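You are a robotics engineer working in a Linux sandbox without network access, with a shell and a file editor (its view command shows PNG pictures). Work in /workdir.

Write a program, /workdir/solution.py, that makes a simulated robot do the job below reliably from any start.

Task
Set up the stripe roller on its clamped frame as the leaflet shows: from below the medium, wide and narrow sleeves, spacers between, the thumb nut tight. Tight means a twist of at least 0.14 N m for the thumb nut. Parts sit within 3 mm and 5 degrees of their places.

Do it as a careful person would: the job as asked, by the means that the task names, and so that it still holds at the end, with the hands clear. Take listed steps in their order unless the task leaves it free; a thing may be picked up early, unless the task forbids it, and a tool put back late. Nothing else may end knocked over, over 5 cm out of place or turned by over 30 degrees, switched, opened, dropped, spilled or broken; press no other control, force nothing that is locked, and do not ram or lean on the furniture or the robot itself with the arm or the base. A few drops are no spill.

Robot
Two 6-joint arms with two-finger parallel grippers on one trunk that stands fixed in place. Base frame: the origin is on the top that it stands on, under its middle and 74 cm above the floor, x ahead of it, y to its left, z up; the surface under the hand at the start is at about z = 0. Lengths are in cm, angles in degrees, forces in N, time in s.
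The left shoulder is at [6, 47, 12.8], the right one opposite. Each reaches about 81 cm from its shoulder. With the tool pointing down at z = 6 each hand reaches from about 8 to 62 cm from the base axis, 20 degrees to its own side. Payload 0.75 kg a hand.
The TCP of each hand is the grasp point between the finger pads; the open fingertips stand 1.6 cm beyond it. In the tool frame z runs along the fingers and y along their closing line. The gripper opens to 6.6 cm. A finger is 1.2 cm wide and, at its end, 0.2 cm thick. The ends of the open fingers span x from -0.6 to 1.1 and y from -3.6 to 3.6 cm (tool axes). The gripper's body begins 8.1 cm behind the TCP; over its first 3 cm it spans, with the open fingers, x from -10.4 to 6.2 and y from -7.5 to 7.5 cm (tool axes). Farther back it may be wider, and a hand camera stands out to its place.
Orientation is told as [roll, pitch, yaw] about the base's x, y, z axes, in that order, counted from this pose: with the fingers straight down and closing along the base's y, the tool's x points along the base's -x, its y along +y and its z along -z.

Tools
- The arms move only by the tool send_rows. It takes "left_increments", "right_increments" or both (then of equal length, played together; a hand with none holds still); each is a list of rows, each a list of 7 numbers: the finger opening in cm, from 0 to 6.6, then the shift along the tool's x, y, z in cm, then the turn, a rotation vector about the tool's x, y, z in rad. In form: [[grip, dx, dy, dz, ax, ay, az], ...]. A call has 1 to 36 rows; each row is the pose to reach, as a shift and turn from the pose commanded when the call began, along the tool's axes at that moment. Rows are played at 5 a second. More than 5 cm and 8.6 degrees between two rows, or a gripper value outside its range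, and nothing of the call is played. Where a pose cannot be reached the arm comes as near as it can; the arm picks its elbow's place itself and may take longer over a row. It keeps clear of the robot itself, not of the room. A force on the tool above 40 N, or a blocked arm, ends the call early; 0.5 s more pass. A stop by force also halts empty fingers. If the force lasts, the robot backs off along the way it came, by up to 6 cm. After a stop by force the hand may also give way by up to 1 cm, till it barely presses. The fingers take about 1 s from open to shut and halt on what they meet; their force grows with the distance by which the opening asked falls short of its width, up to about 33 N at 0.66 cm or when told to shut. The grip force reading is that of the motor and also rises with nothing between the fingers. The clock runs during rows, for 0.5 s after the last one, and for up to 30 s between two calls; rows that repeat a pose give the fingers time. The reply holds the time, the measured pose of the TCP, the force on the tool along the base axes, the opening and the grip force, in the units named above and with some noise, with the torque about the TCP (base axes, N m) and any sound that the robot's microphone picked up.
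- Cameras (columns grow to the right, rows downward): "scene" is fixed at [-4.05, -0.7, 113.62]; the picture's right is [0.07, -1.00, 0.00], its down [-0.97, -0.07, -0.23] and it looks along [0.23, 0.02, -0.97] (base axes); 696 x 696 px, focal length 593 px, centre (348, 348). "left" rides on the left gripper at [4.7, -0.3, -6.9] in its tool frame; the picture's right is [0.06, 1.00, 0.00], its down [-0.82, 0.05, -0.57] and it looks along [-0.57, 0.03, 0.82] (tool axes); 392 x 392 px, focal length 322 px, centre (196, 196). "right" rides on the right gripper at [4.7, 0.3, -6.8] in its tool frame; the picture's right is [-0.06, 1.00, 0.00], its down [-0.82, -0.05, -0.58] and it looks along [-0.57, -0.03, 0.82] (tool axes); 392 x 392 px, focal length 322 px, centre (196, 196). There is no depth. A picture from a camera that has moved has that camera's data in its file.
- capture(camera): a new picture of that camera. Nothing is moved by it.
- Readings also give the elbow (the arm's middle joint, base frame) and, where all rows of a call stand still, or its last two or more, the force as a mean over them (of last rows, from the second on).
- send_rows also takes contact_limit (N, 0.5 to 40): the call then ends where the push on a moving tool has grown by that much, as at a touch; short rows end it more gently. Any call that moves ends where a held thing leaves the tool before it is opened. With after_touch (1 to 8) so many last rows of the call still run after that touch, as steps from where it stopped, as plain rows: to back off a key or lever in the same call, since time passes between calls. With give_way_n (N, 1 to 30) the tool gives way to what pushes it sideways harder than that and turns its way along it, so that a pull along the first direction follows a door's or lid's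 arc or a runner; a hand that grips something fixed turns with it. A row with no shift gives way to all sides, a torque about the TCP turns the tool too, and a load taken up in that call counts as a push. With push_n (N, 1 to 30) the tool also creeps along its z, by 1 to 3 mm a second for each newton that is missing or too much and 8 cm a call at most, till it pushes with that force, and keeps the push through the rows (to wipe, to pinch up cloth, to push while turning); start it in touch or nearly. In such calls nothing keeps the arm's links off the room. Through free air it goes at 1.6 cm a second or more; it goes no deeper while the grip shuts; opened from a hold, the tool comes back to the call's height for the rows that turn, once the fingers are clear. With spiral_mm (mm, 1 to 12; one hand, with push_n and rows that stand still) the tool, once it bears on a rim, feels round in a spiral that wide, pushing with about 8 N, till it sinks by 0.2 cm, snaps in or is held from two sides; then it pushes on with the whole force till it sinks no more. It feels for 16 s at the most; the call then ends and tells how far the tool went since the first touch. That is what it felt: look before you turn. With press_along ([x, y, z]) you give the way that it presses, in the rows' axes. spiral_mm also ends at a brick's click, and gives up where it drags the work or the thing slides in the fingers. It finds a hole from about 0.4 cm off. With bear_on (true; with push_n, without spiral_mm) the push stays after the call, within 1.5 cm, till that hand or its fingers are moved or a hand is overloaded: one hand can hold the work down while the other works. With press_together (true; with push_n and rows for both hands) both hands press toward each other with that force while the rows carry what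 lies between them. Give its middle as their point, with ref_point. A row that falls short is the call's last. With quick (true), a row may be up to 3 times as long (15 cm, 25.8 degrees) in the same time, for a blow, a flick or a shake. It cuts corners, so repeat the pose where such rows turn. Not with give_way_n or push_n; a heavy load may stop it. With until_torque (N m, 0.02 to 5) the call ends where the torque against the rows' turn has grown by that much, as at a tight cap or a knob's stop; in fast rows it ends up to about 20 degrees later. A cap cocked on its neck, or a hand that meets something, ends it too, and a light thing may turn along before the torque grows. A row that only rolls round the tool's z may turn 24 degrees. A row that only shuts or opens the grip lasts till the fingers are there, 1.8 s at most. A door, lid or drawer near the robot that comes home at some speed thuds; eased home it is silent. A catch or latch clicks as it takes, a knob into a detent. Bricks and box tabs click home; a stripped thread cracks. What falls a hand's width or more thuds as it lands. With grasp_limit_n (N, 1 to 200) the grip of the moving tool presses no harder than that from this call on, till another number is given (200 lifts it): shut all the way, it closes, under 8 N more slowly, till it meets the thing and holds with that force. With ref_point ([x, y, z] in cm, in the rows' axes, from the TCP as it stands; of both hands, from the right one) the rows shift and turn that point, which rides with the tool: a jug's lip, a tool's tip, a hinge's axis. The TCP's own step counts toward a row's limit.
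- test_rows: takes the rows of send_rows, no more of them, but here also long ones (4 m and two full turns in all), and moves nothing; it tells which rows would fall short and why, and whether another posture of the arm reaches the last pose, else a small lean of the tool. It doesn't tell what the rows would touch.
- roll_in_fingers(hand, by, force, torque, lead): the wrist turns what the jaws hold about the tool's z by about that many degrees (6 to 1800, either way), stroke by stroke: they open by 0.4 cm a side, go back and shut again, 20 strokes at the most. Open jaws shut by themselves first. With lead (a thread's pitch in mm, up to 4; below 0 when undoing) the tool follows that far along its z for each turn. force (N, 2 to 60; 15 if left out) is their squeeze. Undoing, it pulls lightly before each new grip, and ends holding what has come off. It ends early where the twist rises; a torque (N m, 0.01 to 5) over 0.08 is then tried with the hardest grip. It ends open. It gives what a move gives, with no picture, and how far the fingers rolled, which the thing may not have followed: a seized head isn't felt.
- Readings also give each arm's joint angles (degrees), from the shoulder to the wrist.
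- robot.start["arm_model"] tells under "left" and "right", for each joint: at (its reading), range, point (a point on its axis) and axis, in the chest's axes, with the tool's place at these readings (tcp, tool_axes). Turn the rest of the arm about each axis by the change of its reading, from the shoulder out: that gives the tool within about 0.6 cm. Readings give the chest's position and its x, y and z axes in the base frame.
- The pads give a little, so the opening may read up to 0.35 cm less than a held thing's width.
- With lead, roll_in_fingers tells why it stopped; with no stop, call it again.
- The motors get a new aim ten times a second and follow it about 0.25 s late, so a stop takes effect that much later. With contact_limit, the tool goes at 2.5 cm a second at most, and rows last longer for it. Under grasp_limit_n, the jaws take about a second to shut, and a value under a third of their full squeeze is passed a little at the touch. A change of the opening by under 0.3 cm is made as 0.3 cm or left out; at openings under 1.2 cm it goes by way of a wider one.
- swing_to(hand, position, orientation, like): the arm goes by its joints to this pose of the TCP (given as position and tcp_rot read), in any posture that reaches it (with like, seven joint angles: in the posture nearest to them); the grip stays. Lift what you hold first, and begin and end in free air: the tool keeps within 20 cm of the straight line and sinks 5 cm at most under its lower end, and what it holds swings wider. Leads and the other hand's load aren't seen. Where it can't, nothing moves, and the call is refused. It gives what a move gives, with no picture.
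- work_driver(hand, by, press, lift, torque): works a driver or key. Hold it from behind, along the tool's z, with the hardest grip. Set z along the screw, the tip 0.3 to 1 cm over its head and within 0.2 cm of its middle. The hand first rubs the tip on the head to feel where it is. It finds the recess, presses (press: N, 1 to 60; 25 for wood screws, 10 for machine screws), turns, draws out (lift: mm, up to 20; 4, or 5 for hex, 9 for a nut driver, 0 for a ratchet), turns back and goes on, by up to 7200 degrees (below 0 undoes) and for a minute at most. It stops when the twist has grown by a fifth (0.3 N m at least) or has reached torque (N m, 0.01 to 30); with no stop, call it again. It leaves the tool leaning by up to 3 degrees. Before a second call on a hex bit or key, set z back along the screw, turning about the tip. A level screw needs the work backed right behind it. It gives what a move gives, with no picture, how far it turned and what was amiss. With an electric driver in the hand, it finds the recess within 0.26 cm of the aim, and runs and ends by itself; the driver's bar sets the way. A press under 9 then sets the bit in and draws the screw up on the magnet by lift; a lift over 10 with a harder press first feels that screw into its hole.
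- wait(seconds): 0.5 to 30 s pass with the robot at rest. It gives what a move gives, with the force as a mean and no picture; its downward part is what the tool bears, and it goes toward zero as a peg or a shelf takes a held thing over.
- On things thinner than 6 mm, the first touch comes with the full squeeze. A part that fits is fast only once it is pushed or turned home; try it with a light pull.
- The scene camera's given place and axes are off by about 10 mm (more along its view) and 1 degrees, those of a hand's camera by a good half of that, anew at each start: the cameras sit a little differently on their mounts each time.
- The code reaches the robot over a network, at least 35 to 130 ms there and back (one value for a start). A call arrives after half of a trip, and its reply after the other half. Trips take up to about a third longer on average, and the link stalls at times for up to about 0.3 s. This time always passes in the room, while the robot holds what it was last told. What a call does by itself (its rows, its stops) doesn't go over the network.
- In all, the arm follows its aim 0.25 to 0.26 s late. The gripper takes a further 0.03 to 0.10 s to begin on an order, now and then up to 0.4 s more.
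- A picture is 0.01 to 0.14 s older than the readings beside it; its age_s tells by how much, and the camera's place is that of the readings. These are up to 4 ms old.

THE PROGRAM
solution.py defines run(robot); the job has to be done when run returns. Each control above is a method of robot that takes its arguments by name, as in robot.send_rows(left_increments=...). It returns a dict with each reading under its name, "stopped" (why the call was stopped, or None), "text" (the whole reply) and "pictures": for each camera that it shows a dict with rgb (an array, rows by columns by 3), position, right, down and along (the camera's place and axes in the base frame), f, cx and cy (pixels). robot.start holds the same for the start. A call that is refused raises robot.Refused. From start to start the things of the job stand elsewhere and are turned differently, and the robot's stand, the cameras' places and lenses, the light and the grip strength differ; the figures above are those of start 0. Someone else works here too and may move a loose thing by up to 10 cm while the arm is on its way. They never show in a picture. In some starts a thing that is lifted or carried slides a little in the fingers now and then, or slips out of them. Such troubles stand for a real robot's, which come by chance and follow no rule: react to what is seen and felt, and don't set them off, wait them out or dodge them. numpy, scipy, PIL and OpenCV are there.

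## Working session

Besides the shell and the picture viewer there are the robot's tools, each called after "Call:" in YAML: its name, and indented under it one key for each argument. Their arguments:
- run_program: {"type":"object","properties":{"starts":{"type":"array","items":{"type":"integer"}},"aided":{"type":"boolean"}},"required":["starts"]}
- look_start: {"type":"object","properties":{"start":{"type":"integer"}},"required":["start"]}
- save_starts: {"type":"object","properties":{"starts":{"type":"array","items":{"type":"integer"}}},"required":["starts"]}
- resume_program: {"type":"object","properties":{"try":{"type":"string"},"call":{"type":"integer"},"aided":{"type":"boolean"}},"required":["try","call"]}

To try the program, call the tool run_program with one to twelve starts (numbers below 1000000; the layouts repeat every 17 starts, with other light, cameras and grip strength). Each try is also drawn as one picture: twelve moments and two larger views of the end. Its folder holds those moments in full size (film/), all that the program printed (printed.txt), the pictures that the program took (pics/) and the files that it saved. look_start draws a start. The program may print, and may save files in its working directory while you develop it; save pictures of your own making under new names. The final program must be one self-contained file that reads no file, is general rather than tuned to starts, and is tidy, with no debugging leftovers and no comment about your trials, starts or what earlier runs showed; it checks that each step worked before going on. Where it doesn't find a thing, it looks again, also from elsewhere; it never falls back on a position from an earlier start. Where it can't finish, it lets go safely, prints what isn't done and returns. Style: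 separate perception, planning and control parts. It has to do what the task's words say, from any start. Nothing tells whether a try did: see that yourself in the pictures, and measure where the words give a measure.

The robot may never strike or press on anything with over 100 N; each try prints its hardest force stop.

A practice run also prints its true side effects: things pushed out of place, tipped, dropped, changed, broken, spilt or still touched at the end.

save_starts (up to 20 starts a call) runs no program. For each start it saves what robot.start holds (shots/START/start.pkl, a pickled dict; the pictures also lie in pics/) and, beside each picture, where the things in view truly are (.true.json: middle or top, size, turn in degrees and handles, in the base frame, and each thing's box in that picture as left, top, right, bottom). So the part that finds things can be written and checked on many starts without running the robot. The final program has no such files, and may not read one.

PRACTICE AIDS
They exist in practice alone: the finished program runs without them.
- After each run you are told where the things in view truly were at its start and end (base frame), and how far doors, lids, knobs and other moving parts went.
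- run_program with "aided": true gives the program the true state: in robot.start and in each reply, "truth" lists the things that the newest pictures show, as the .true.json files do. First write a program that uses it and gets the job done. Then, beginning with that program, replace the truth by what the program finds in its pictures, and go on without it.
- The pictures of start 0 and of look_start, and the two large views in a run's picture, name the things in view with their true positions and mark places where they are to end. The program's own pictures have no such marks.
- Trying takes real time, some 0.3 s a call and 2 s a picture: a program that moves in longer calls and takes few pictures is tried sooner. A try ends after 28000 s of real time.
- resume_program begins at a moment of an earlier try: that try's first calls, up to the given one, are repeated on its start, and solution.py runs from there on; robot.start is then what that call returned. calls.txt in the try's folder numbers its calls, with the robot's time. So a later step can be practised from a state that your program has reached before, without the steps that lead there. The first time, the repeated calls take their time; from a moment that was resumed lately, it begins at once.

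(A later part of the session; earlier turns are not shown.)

```bash
cd /workdir/dev; ls -la . src; wc -l src/*.py
```

```text
.:
total 13548
drwxr-xr-x 4 agent agent    4096 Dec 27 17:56 .
drwxr-xr-x 7 agent agent    4096 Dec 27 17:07 ..
drwxr-xr-x 2 agent agent    4096 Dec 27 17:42 __pycache__
-rw-r--r-- 1 agent agent    1342 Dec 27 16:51 base0.py
-rw-r--r-- 1 agent agent     313 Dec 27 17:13 build.py
-rw-r--r-- 1 agent agent    1467 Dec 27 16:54 cal1.py
-rw-r--r-- 1 agent agent    2183 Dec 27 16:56 cal2.py
-rw-r--r-- 1 agent agent    2375 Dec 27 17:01 cal3.py
-rw-r--r-- 1 agent agent    2729 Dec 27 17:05 cal4.py
-rw-r--r-- 1 agent agent    4168 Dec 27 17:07 cal5.py
-rw-r--r-- 1 agent agent 5995959 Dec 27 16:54 cams0.pkl
-rw-r--r-- 1 agent agent    1642 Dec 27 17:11 col.py
-rw-r--r-- 1 agent agent    5565 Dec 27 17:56 dbg.py
-rw-r--r-- 1 agent agent    7738 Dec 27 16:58 fit0.py
-rw-r--r-- 1 agent agent    3867 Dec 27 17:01 fit1.py
-rw-r--r-- 1 agent agent     472 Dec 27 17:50 fs.py
-rw-r--r-- 1 agent agent  892090 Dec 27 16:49 leaf.png
-rw-r--r-- 1 agent agent 2602496 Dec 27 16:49 m0.png
-rw-r--r-- 1 agent agent 2225232 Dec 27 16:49 m1.png
-rw-r--r-- 1 agent agent    1004 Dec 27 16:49 mont.py
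-rw-r--r-- 1 agent agent 1948131 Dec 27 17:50 s.png
-rw-r--r-- 1 agent agent     906 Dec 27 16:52 sheet.py
-rw-r--r-- 1 agent agent   74257 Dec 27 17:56 sol.py
drwxr-xr-x 2 agent agent    4096 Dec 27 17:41 src
-rw-r--r-- 1 agent agent    1660 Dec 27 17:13 t1.py
-rw-r--r-- 1 agent agent    1692 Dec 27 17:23 t2.py
-rw-r--r-- 1 agent agent     778 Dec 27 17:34 t3.py
-rw-r--r-- 1 agent agent    1829 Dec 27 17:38 t4.py
-rw-r--r-- 1 agent agent     876 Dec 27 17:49 t5.py
-rw-r--r-- 1 agent agent     820 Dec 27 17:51 t6.py
-rw-r--r-- 1 agent agent     449 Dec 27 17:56 t7.py
-rw-r--r-- 1 agent agent    1161 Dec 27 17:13 viz.py
-rw-r--r-- 1 agent agent     903 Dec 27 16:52 zoom.py

src:
total 92
drwxr-xr-x 2 agent agent  4096 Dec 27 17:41 .
drwxr-xr-x 4 agent agent  4096 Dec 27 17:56 ..
-rw-r--r-- 1 agent agent  3021 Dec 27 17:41 10_geometry.py
-rw-r--r-- 1 agent agent  4928 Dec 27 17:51 20_things.py
-rw-r--r-- 1 agent agent 19117 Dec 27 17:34 30_vision.py
-rw-r--r-- 1 agent agent  6553 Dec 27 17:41 40_survey.py
-rw-r--r-- 1 agent agent 18915 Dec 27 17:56 50_planning.py
-rw-r--r-- 1 agent agent  7333 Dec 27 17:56 60_arm.py
-rw-r--r-- 1 agent agent 14390 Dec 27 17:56 70_job.py
  104 src/10_geometry.py
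  115 src/20_things.py
  400 src/30_vision.py
  137 src/40_survey.py
  421 src/50_planning.py
  165 src/60_arm.py
  300 src/70_job.py
 1642 total
```

```bash
cd /workdir/dev; cat src/10_geometry.py src/20_things.py src/30_vision.py
```

```text
"""Set up the stripe roller on its clamped frame.

The scene camera finds the parts. One hand picks each of them, guided by its own
camera, and threads it on while the other hand's camera watches from the side.
Lengths are in cm and angles in radians, unless a name says otherwise.
"""
from dataclasses import dataclass, field, replace
from functools import cached_property, lru_cache
from itertools import product

import cv2
import numpy as np
from scipy.optimize import linear_sum_assignment
from scipy.spatial.transform import Rotation

# ======================================================================== geometry

UP = np.array([0.0, 0.0, 1.0])
DEG = np.pi / 180
FINGERS_DOWN = np.diag([-1.0, 1.0, -1.0])


def unit(v):
    return v / np.maximum(np.linalg.norm(v, axis=-1, keepdims=True), 1e-12)


def turn(rotvec):
    return Rotation.from_rotvec(rotvec).as_matrix()


def turn_vector(matrix):
    return Rotation.from_matrix(matrix).as_rotvec()


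def turn_onto(a, b):
    """The smallest rotation that takes direction a to direction b."""
    normal = np.cross(a, b)
    return turn(unit(normal) * np.arctan2(np.linalg.norm(normal), a @ b))


def angle_between(a, b):
    return float(np.arctan2(np.linalg.norm(np.cross(a, b)), a @ b))


def about_y(angle):
    return np.array([[np.cos(angle), 0, np.sin(angle)], [0, 1, 0], [-np.sin(angle), 0, np.cos(angle)]])


def about_z(angle):
    return np.array([[np.cos(angle), -np.sin(angle), 0], [np.sin(angle), np.cos(angle), 0], [0, 0, 1]])


def heading(azimuth):
    return np.array([np.cos(azimuth), np.sin(azimuth), 0.0])


def tool_axes(azimuth, tilt):
    """Fingers leaning from straight down towards the azimuth, closing level."""
    return about_z(azimuth) @ about_y(-tilt) @ FINGERS_DOWN


def box_corners(low, high):
    return np.array(list(product(*zip(low, high))), float)


class Pose:
    """A rigid placement: origin p and axes R (columns)."""

    def __init__(self, p=(0, 0, 0), R=None):
        self.p = np.array(p, float)
        self.R = np.eye(3) if R is None else R

    @property
    def axis(self):
        return self.R[:, 2]

    def __matmul__(self, other):
        return Pose(self.place(other.p), self.R @ other.R)

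    def inverse(self):
        return Pose(-self.p @ self.R, self.R.T)

    def place(self, points):
        return np.asarray(points, float) @ self.R.T + self.p

    def local(self, points):
        return (np.asarray(points, float) - self.p) @ self.R

    def shifted(self, shift):
        return Pose(self.p + shift, self.R)

    def turned(self, rotation, centre):
        return Pose(centre + rotation @ (self.p - centre), rotation @ self.R)

    def towards(self, other, share):
        spin = turn(share * turn_vector(other.R @ self.R.T))
        return Pose(self.p + share * (other.p - self.p), spin @ self.R)


def upright(pose, height=0.0):
    """The pose set upright by a turn about the point at some height on its axis."""
    return pose.turned(turn_onto(pose.axis, UP), pose.place(height * UP))


# ======================================================================== the things

def chamfered(*corners):
    """Section of a turned body from (radius, height, chamfer) corners, anticlockwise."""
    points = np.array(corners, float)
    section = []
    for i, (r, h, cut) in enumerate(points):
        here = np.array([r, h])
        ends = (points[i - 1, :2], points[(i + 1) % len(points), :2])
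        section += [here + cut * unit(end - here) for end in ends] if cut else [here]
    return np.array(section)


def ring(bore, radius, height, inner_cut, outer_cut):
    return chamfered((bore, 0, inner_cut), (radius, 0, outer_cut),
                     (radius, height, outer_cut), (bore, height, inner_cut))


@dataclass(frozen=True, eq=False)
class Part:
    """A turned part. Its origin is the middle of the face that is lowest on the roller."""
    name: str
    colour: str
    section: np.ndarray
    seat: float            # height of its origin on the finished roller
    entry: float           # height at which it meets what it has to fit
    grip_width: float
    grip_height: float     # height of the fingertips' middle over its origin

    @property
    def radius(self):
        return self.section[:, 0].max()

    @property
    def height(self):
        return self.section[:, 1].max()

    @property
    def opening(self):
        return min(OPEN, self.grip_width + 2.2)

    @property
    def release(self):
        return min(OPEN, self.grip_width + 1.2)


WASHER_TOP, ROD_TIP, ROD_RADIUS = 4.27, 18.9, 0.3
FLANGE, BOSS, TUBE_LENGTH = 0.9, 1.2, 12.0
TUBE_FOOT = WASHER_TOP + FLANGE
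TUBE_TOP = TUBE_FOOT + TUBE_LENGTH

CAP_SECTION = chamfered((0.33, 0, 0.12), (2.4, 0, 0.08), (2.4, FLANGE, 0.08), (1.17, FLANGE, 0),
                        (1.17, FLANGE + BOSS, 0.1), (0.33, FLANGE + BOSS, 0.12))
UPPER_CAP_SECTION = (CAP_SECTION * [1, -1] + [0, FLANGE + BOSS])[::-1]


def sleeve(name, height, seat):
    return Part(name, "yellow", ring(1.53, 2.7, height, 0.12, 0.17), seat, TUBE_TOP, 5.4,
                max(0.6, height / 2 - 0.6))


def spacer(name, colour, height, seat):
    return Part(name, colour, ring(1.53, 2.0, height, 0.12, 0.08), seat, TUBE_TOP, 4.0,
                max(0.6, height / 2 - 0.4))


GREY_CAP = Part("grey end cap", "grey", CAP_SECTION, WASHER_TOP, ROD_TIP, 2.34, 1.45)
TUBE = Part("core tube", "white", ring(1.2, 1.5, TUBE_LENGTH, 0.04, 0.04),
            TUBE_FOOT, TUBE_FOOT + BOSS, 3.0, 8.6)
MEDIUM = sleeve("medium sleeve", 2.5, TUBE_FOOT)
BLUE = spacer("blue spacer", "blue", 2.4, MEDIUM.seat + MEDIUM.height)
WIDE = sleeve("wide sleeve", 4.2, BLUE.seat + BLUE.height)
GREEN = spacer("green spacer", "green", 1.4, WIDE.seat + WIDE.height)
NARROW = sleeve("narrow sleeve", 1.4, GREEN.seat + GREEN.height)
ORANGE_CAP = Part("orange end cap", "orange", UPPER_CAP_SECTION, TUBE_TOP - BOSS, ROD_TIP, 4.8, 1.45)
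NUT = Part("thumb nut", "black", chamfered((0, 0, 0), (1.4, 0, 0.12), (1.4, 1.6, 0.12), (0, 1.6, 0)),
           TUBE_TOP + FLANGE, ROD_TIP, 2.8, 0.45)
LEAFLET_ORDER = (GREY_CAP, TUBE, MEDIUM, BLUE, WIDE, GREEN, NARROW, ORANGE_CAP, NUT)
SLEEVES = (MEDIUM, WIDE, NARROW)

# The frame: origin on the table under the rod, handle along -y. Boxes are (low, high).
ROD_SECTION = chamfered((0, WASHER_TOP, 0), (ROD_RADIUS, WASHER_TOP, 0),
                        (ROD_RADIUS, ROD_TIP, 0.07), (0, ROD_TIP, 0))
WASHER_SECTION = ring(0, 0.9, 0.15, 0, 0) + [0, WASHER_TOP - 0.15]
BOARD = ((-4.5, -22.0, 0.0), (4.5, 4.0, 1.6))
POST = ((-3.0, -18.0, 1.6), (3.0, -14.5, 13.3))
HANDLE = ((-1.4, -21.4, 9.75), (1.4, -8.8, 12.55))
WIRES = (((-0.3, -5.3, 2.0), (0.3, -4.7, 11.45)), ((-0.3, -9.0, 10.85), (0.3, -4.7, 11.45)),
         ((-0.3, -5.0, 2.0), (0.3, 0.3, 2.9)))

# The leaflet is a tent: origin at the middle of its front foot, x towards its back.
LEAFLET_HALF_WIDTH, LEAFLET_DEPTH, LEAFLET_RIDGE = 21.0, 19.3, (14.5, 26.5)

# The robot: cylinders are (radius, low, high). The arms keep within ROOM in x and y.
TRUNK_FOOT, ARM_FOOT, LINK_RADIUS = (5.2, 0, 3), ((10.8, 0, 2), (7.0, 2, 17)), 4.0
ROOM = np.array([[-30.0, -62.5], [63.0, 75.0]])

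# The hand, in tool axes.
OPEN = 6.6
FINGERTIP = np.array([0.34, 0.0, 1.6])
HAND_BOXES = (((-2.5, -7.5, -11.3), (3.5, 7.5, -8.1)),        # rail
              ((3.5, -1.2, -11.3), (6.2, 1.2, -7.5)),         # camera
              ((-10.4, -2.3, -14.5), (-3.0, 2.3, -10.0)),     # block on the far side
              ((-2.8, -2.8, -23.0), (2.8, 2.8, -11.3)))       # wrist


def finger_slice(side, width, back):
    """Near-inner, far-inner, far-outer and near-outer corner of a finger, `back` behind its tip."""
    near, far = 0.84 + 0.19 * back, -0.16 - 0.367 * back
    inner = width / 2 + 0.1 * back
    outer = width / 2 + 0.134 + min(0.47 * back, 2.0 + 0.04 * back)
    return np.array([[x, side * y, FINGERTIP[2] - back]
                     for x, y in ((near, inner), (far, inner), (far, outer), (near, outer))])


# ======================================================================== perception: pictures

# hue, hue tolerance (degrees) and least saturation after white balance
HUES = {"yellow": (57, 17, 0.4), "orange": (25, 9, 0.62), "blue": (220, 20, 0.3),
        "green": (133, 30, 0.25), "red": (2, 9, 0.45), "wood": (33, 8, 0.33)}


def ramp(x, low, high):
    return np.clip((x - low) / (high - low), 0, 1)


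def lookup(image, uv):
    """Bilinear samples of an image at points of any leading shape; zero outside it."""
    flat = uv.reshape(len(uv), -1, 2).astype(np.float32)
    return cv2.remap(image, flat, None, cv2.INTER_LINEAR).reshape(uv.shape[:-1] + image.shape[2:])


def edge_directions(channels):
    """Edge direction as a doubled angle, of length near 1 on a clear edge."""
    gx = cv2.Sobel(channels, cv2.CV_32F, 1, 0) / 8
    gy = cv2.Sobel(channels, cv2.CV_32F, 0, 1) / 8
    xx, xy, yy = (gx * gx).sum(2), (gx * gy).sum(2), (gy * gy).sum(2)
    return np.dstack([xx - yy, 2 * xy]) / (xx + yy + 0.04)[..., None]


def camera_pose(picture):
    left, _, right = np.linalg.svd(np.column_stack([picture[k] for k in ("right", "down", "along")]))
    return Pose(picture["position"], left @ right)


class View:
    """A picture, its camera's pose, and the pixels that something in front makes useless."""

    def __init__(self, picture, pose=None):
        self.rgb = np.asarray(picture["rgb"], np.float32)
        self.pose = pose or camera_pose(picture)
        self.f = picture["f"]
        self.centre = np.array([picture["cx"], picture["cy"]]) - 0.5
        self.clear = np.zeros(self.rgb.shape[:2], np.float32)
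        self.clear[3:-3, 3:-3] = 1
        self._colours = {}

    def project(self, points):
        q = self.pose.local(points)
        return self.f * q[..., :2] / np.maximum(q[..., 2:], 0.5) + self.centre

    def on_level(self, uv, height):
        """Where the rays through pixels meet a level plane."""
        uv = np.asarray(uv, float)
        rays = np.concatenate([(uv - self.centre) / self.f, np.ones_like(uv[..., :1])], -1) @ self.pose.R.T
        return self.pose.p + rays * (height - self.pose.p[2]) / np.minimum(rays[..., 2:], -1e-3)

    def without(self, hulls, margin=2):
        """The same view with the outlines of some convex bodies (corner lists) masked."""
        other = object.__new__(View)
        other.__dict__.update(self.__dict__, clear=self.clear.copy())
        for corners in hulls:
            corners = corners[self.pose.local(corners)[:, 2] > 0.5]
            if len(corners) > 2:
                outline = cv2.convexHull(np.round(self.project(corners)).astype(np.int32))
                cv2.fillConvexPoly(other.clear, outline, 0)
                cv2.polylines(other.clear, [outline], True, 0, 2 * margin + 1)
        return other

    @cached_property
    def channels(self):
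        """Brightness and two colour differences, on a scale with even noise."""
        r, g, b = np.moveaxis(np.sqrt(self.rgb + 8), 2, 0)
        return cv2.GaussianBlur(np.dstack([(r + g + b) / 3, 0.8 * (r - g), 0.8 * b - 0.4 * (r + g)]),
                                (0, 0), 0.7)

    @cached_property
    def edges(self):
        return edge_directions(self.channels)

    @cached_property
    def hsv(self):
        """Hue, saturation and value, with the commonest dull colour as grey of value 1."""
        smooth = cv2.GaussianBlur(self.rgb, (0, 0), 0.9) + 2
        value = smooth.max(2)
        dull = (smooth.min(2) > 0.68 * value) & (value > 50) & (value < 235)
        if dull.sum() < 100:
            dull[:] = True
        cast = np.median(smooth[dull] / smooth[dull].mean(1, keepdims=True), 0)
        return cv2.cvtColor((smooth / cast / np.median(value[dull])).astype(np.float32), cv2.COLOR_RGB2HSV)

    def colour(self, name):
        """How well each pixel suits a colour, from 0 to 1."""
        if name not in self._colours:
            hue, saturation, value = np.moveaxis(self.hsv, 2, 0)
            dull = 1 - ramp(saturation, 0.25, 0.4)
            if name in HUES:
                middle, tolerance, least = HUES[name]
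                off = np.abs((hue - middle + 180) % 360 - 180)
                suits = (1 - ramp(off, tolerance - 3, tolerance + 3)) * ramp(saturation, least - 0.1, least + 0.05)
            elif name == "black":
                suits = (1 - ramp(value, 0.55, 1.0)) * (1 - ramp(saturation, 0.4, 0.55))
            elif name == "white":
                suits = dull * ramp(value, 0.45, 1.3)
            elif name == "print":
                busy = cv2.GaussianBlur(np.linalg.norm(self.edges, axis=2), (0, 0), 4)
                suits = ramp(busy, 0.15, 0.4) * cv2.GaussianBlur(dull * ramp(value, 0.9, 1.3), (0, 0), 3)
            else:
                suits = dull * ramp(value, 0.15, 0.4)
            self._colours[name] = suits.astype(np.float32)
        return self._colours[name]


# ======================================================================== perception: shapes

class Shape:
    """Turned bodies on one axis, boxes, and loose straight edges, in their own frame."""

    def __init__(self, bodies=(), boxes=(), lines=(), patches=()):
        self.bodies = bodies      # (section, colour or None)
        self.boxes = boxes        # only hide things
        self.lines = lines        # (start, end)
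        self.patches = patches    # (points, colour)

    def hides(self, eye, points):
        """Which points the shape hides from the eye."""
        ray = points - eye
        ray = np.where(np.abs(ray) < 1e-9, 1e-9, ray)
        reach = 1 - 0.06 / np.linalg.norm(ray, axis=1)
        hidden = np.zeros(len(points), bool)
        for low, high in self.boxes:
            t = (np.array([low, high])[:, None] - eye) / ray
            enter, leave = t.min(0).max(1), t.max(0).min(1)
            hidden |= (enter < np.minimum(leave, reach - 0.01)) & (leave > 0)
        if not self.bodies:
            return hidden
        faces = np.vstack([np.hstack([s, np.roll(s, -1, 0)]) for s, _ in self.bodies])
        flat = np.abs(faces[:, 1] - faces[:, 3]) < 1e-6
        a, b, c, rise = (ray[:, :2] ** 2).sum(1), ray[:, :2] @ eye[:2], eye[:2] @ eye[:2], ray[:, 2]
        r0, h0, r1, _ = faces[flat].T[..., None]
        t = (h0 - eye[2]) / rise
        r = np.sqrt(np.maximum(a * t * t + 2 * b * t + c, 0))
        hidden |= ((t > 0) & (t < reach) & ((r - r0) * (r - r1) < 0)).any(0)
        r0, h0, r1, h1 = faces[~flat].T[..., None]
        slope = (r1 - r0) / (h1 - h0)
        at_eye = r0 + slope * (eye[2] - h0)
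        a, b, c = a - (slope * rise) ** 2 + 1e-9, b - at_eye * slope * rise, c - at_eye ** 2
        root = np.sqrt(np.maximum(b * b - a * c, 0))
        for t in ((-b - root) / a, (-b + root) / a):
            h = eye[2] + t * rise
            hidden |= ((root > 0) & (t > 0) & (t < reach) & ((h - h0) * (h - h1) < 0)).any(0)
        return hidden

    def outline(self, eye, f):
        """Visible edge points about 3 px apart: rows of place, direction and weight."""
        rows = []

        def add_line(start, end):
            seen = f * angle_between(start - eye, end - eye)
            count = int(np.clip(seen / 3, 1, 80))
            share = (np.arange(count)[:, None] + 0.5) / count
            rows.append(np.hstack([start + share * (end - start), np.tile([*unit(end - start), 1], (count, 1))]))

        for start, end in self.lines:
            add_line(np.array(start, float), np.array(end, float))
        facing, away = np.arctan2(eye[1], eye[0]), np.hypot(eye[0], eye[1])
        for section, _ in self.bodies:
            step = np.roll(section, -1, 0) - section
            normal = unit(np.column_stack([step[:, 1], -step[:, 0]]))
            for i, (r, h) in enumerate(section):
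                if r <= 0:
                    continue
                count = int(np.clip(2 * r * f / np.hypot(away, eye[2] - h), 12, 120))
                angle = np.arange(count) * 2 * np.pi / count
                to_eye = np.column_stack([away * np.cos(angle) - r, np.full(count, eye[2] - h)])
                before, after = to_eye @ normal[i - 1] > 0, to_eye @ normal[i] > 0
                at_wall = min(abs(normal[i - 1, 1]), abs(normal[i, 1])) < 0.1
                weight = np.where(before != after, 1.0, 0.4 * (before & at_wall))
                cos, sin, zero = np.cos(angle + facing), np.sin(angle + facing), np.zeros(count)
                rows.append(np.column_stack([r * cos, r * sin, zero + h, -sin, cos, zero, weight])[weight > 0])
                if normal[i, 0] > 0.99 and away > r:
                    for side in (-1, 1):
                        foot = r * heading(facing + side * np.arccos(r / away)) + h * UP
                        add_line(foot, foot + step[i, 1] * UP)
        rows = np.vstack(rows)
        return rows[~self.hides(eye, rows[:, :3])]

    def surface(self, eye):
        """Visible points on the faces, by colour."""
        found = list(self.patches)
        around = np.array([heading(a) for a in np.arange(16) * np.pi / 8])
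        for section, colour in self.bodies:
            spots = [a + (b - a) * (k + 0.5) / n for a, b in zip(section, np.roll(section, -1, 0))
                     for n in [int(np.linalg.norm(b - a) / 1.5 + 0.85)] for k in range(n)]
            if colour:
                found.append((np.vstack([r * around + h * UP for r, h in spots if r > 0]), colour))
        return [(points[~self.hides(eye, points)], colour) for points, colour in found]


def loop(corners):
    return list(zip(corners, np.roll(corners, -1, 0)))


def top_of(box):
    return box_corners(*box)[[1, 3, 7, 5]]


def spread(corners, count=5):
    """Points inside a parallelogram."""
    shares = (np.arange(count) + 0.5) / count
    return np.array([corners[0] + u * (corners[1] - corners[0]) + v * (corners[3] - corners[0])
                     for u, v in product(shares, shares)])


def part_shape(part):
    return Shape([(part.section, part.colour)])


def roller_shape(fitted, with_frame):
    """The rod with the parts that are on it, and if asked the frame around it."""
    bodies = [(ROD_SECTION, None), (WASHER_SECTION, None)]
    bodies += [(part.section + [0, part.seat], part.colour) for part in fitted]
    if not with_frame:
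        return Shape(bodies)
    handle = np.array([[0, y, HANDLE[1][2] + 0.02] for y in (-10.5, -11.5, -12.5, -13.5, -19.0, -20.0)])
    return Shape(bodies, (POST, HANDLE), loop(top_of(BOARD)) + loop(top_of(POST)),
                 [(spread(top_of(BOARD)), "wood"), (spread(top_of(POST), 3), "wood"), (handle, "red")])


def leaflet_page():
    (back, high), half = LEAFLET_RIDGE, LEAFLET_HALF_WIDTH
    return np.array([[0, -half, 0], [0, half, 0], [back, half, high], [back, -half, high]], float)


def fingers_shape(width):
    """The edges of both fingers that their own camera sees."""
    lines = []
    for side in (-1, 1):
        tip, near, far = (finger_slice(side, width, back) for back in (0, 2.3, 5.5))
        lines += [(tip[0], tip[1]), (tip[1], far[1]), (tip[3], near[3]), (tip[0], near[0])]
    return Shape(lines=lines)


def finger_hulls(tool, width):
    return [tool.place(np.vstack([finger_slice(side, width, back) for back in (0, 2, 4.5, 6, 7.5)]))
            for side in (-1, 1)]


# ======================================================================== perception: fitting

@dataclass
class Guess:
    """Where a shape may be: spreads of shift and turn along its own axes, about a pivot."""
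    pose: Pose
    shift: tuple
    tilt: float
    spin: float = 0.0
    pivot: tuple = (0, 0, 0)

    @property
    def spreads(self):
        return np.maximum([*np.broadcast_to(self.shift, 3), self.tilt, self.tilt, self.spin], 1e-5)

    def moved(self, x):
        rotation, pivot = turn(x[3:]), np.array(self.pivot, float)
        return self.pose @ Pose(x[:3] + pivot - rotation @ pivot, rotation)


@dataclass
class Fit:
    pose: Pose
    covariance: np.ndarray   # of the pivot's shift and of the turn, in base axes
    pivot: np.ndarray
    support: float           # share of the visible outline that lies on an edge
    colour: float            # how well the faces have their colour
    seen: float              # share of the outline that is in view
    score: float

    def covariance_at(self, point):
        """Covariance of the shift at another point of the shape, and of the turn."""
        carry = np.eye(6)
        carry[:3, 3:] = np.cross(point - self.pivot, np.eye(3))
        return carry @ self.covariance @ carry.T


def traced(view, shape, pose, pivot, screens):
    """The outline in the picture: own points, weights, pixels, normals, and how a move shifts them."""
    rows = shape.outline(pose.local(view.pose.p), view.f)
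    points = pose.place(rows[:, :3])
    keep = view.pose.local(points)[:, 2] > 1
    for other, where in screens:
        keep &= ~other.hides(where.local(view.pose.p), where.local(points))
    rows, points = rows[keep], points[keep]
    uv = view.project(points)
    along = unit(view.project(points + 0.01 * rows[:, 3:6] @ pose.R.T) - uv)
    normal = np.column_stack([-along[:, 1], along[:, 0]])
    depth = view.pose.local(points)[:, 2:]
    pull = np.hstack([normal * view.f, -((uv - view.centre) * normal).sum(1, keepdims=True)]) / depth
    pull = pull @ view.pose.R.T @ pose.R
    return rows[:, :3], rows[:, 6], uv, normal, np.hstack([pull, np.cross(rows[:, :3] - pivot, pull)])


def nearest_edges(view, uv, normal, span):
    """Offset along each normal to the most fitting edge, and that edge's strength."""
    offsets = np.arange(-span - 1, span + 1.25, 0.5)
    across = np.column_stack([normal[:, 1], -normal[:, 0]])
    centres = uv[:, None] + offsets[:, None] * normal[:, None]
    limit = np.array(view.clear.shape[::-1]) - 1
    values = sum(lookup(view.channels, np.clip(centres + k * across[:, None], 0, limit)) for k in (-1, 0, 1)) / 3
    slope = np.linalg.norm(values[:, 2:] - values[:, :-2], axis=2)
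    before, here, after, offsets = slope[:, :-2], slope[:, 1:-1], slope[:, 2:], offsets[2:-2]
    peaks = here * (here >= before) * (here > after)
    best = np.arange(len(uv)), (np.sqrt(peaks) * np.exp(-0.5 * (offsets / span) ** 2)).argmax(1)
    bend = np.minimum(before[best] - 2 * here[best] + after[best], -1e-6)
    return offsets[best[1]] + 0.5 * np.clip(0.5 * (before[best] - after[best]) / bend, -1, 1), peaks[best]


def candidates(view, shape, guess, screens, count, budget):
    """Best moves from a grid over the guess's spread, and the grid's step in pixels."""
    points, weight, uv, normal, jacobian = traced(view, shape, guess.pose, guess.pivot, screens)
    near = np.flatnonzero((np.abs(uv - view.centre) < view.centre + 30).all(1))
    if len(near) < 8:
        return [], 0
    near = near[np.linspace(0, len(near) - 1, min(len(near), 150)).astype(int)]
    points, weight, normal = points[near], weight[near], normal[near]
    scaled = jacobian[near] * guess.spreads
    power, modes = np.linalg.eigh(scaled.T @ scaled / len(near))
    sizes, step = np.sqrt(np.maximum(power, 1e-9)), 1.5
    while np.prod(2 * np.floor(2.6 * sizes / step) + 1) > budget:
        step *= 1.1
    axes = [np.arange(-n, n + 1) * step / size for size in sizes for n in [int(2.6 * size / step)]]
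    grid = np.stack(np.meshgrid(*axes), -1).reshape(-1, 6)
    grid = grid[(grid ** 2).sum(1) < 9]
    moves = grid @ modes.T * guess.spreads
    edges = cv2.GaussianBlur(view.edges * view.clear[..., None], (0, 0), 0.6 * step)
    wanted = np.column_stack([normal[:, 0] ** 2 - normal[:, 1] ** 2, 2 * normal[:, 0] * normal[:, 1]])
    wanted *= weight[:, None] / weight.sum() * max(1.0, 0.5 * step)
    faces = [face for face in shape.surface(guess.pose.local(view.pose.p)) if len(face[0])]
    to_camera, pivot = view.pose.inverse() @ guess.pose, np.array(guess.pivot, float)
    scores = -0.004 * (grid ** 2).sum(1)
    for start in range(0, len(grid), 4000):
        chunk = slice(start, start + 4000)
        spins = (to_camera.R @ turn(moves[chunk, 3:])).astype(np.float32)
        origins = to_camera.place(moves[chunk, :3] + pivot).astype(np.float32)

        def pixels(own):
            q = (own - pivot).astype(np.float32) @ spins.transpose(0, 2, 1) + origins[:, None]
            return q[..., :2] / np.maximum(q[..., 2:], 0.5) * np.float32(view.f) + view.centre.astype(np.float32)

        scores[chunk] += lookup(edges, pixels(points)).reshape(len(spins), -1) @ wanted.ravel()
        for own, colour in faces:
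            suits = lookup(view.colour(colour) * view.clear, pixels(own[::len(own) // 30 + 1]))
            scores[chunk] += 0.4 * suits.mean(1) / len(faces)
    best = []
    for _ in range(count):
        k = scores.argmax()
        if np.isfinite(scores[k]):
            best.append(moves[k])
            scores[np.linalg.norm((grid - grid[k]) * sizes, axis=1) < 1.8 * step] = -np.inf
    return best, step


def refine(view, shape, guess, x, span, screens):
    """Pull the outline onto the picture's edges, starting from move x."""
    prior = np.diag(guess.spreads ** -2.0)
    spans = [s for s in (12, 9, 7, 5, 4, 3, 2.5) if s <= span] + [2, 2, 1.5, 1.5]
    for span in spans:
        pose = guess.moved(x)
        _, weight, uv, normal, jacobian = traced(view, shape, pose, guess.pivot, screens)
        clear = lookup(view.clear, uv) > 0.99 if len(uv) else np.zeros(0, bool)
        if clear.sum() < 8:
            return None
        seen = weight[clear].sum() / weight.sum()
        weight, jacobian = weight[clear], jacobian[clear]
        offset, strength = nearest_edges(view, uv[clear], normal[clear], span)
        sure = ramp(strength, 0.06, 0.25)
        trust = weight * sure * min(1.0, 60 / weight.sum()) / 0.35 ** 2
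        change = np.zeros(6)
        for _ in range(5):
            miss = offset - jacobian @ change
            robust = trust / (1 + (miss / (0.28 * span)) ** 2)
            information = jacobian.T @ (jacobian * robust[:, None]) + prior
            change += np.linalg.solve(information, jacobian.T @ (robust * miss) - prior @ (x + change))
        x = x + change
    pose = guess.moved(x)
    support = float(weight @ (sure * np.exp(-(miss / 1.0) ** 2)) / weight.sum())
    suits = []
    for own, colour in shape.surface(pose.local(view.pose.p)):
        uv = view.project(pose.place(own))
        if len(uv):
            suits += list(lookup(view.colour(colour), uv)[lookup(view.clear, uv) > 0.99])
    colour = float(np.mean(suits)) if suits else 0.5
    to_base = np.kron(np.eye(2), pose.R)
    score = (support + 0.4 * colour) * min(1.0, seen / 0.5) ** 0.25 - 0.004 * x @ prior @ x
    return Fit(pose, to_base @ np.linalg.inv(information) @ to_base.T, pose.place(guess.pivot),
               support, colour, seen, score)


def fit_shape(view, shape, guess, screens=(), count=4, budget=40000):
    """The best fit of a shape near a guess, or None. Screens are (shape, pose) in front of it."""
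    moves, step = candidates(view, shape, guess, screens, count, budget)
    fits = [refine(view, shape, guess, x, 1.5 * step + 1, screens) for x in moves]
    return max(filter(None, fits), key=lambda fit: fit.score, default=None)
```

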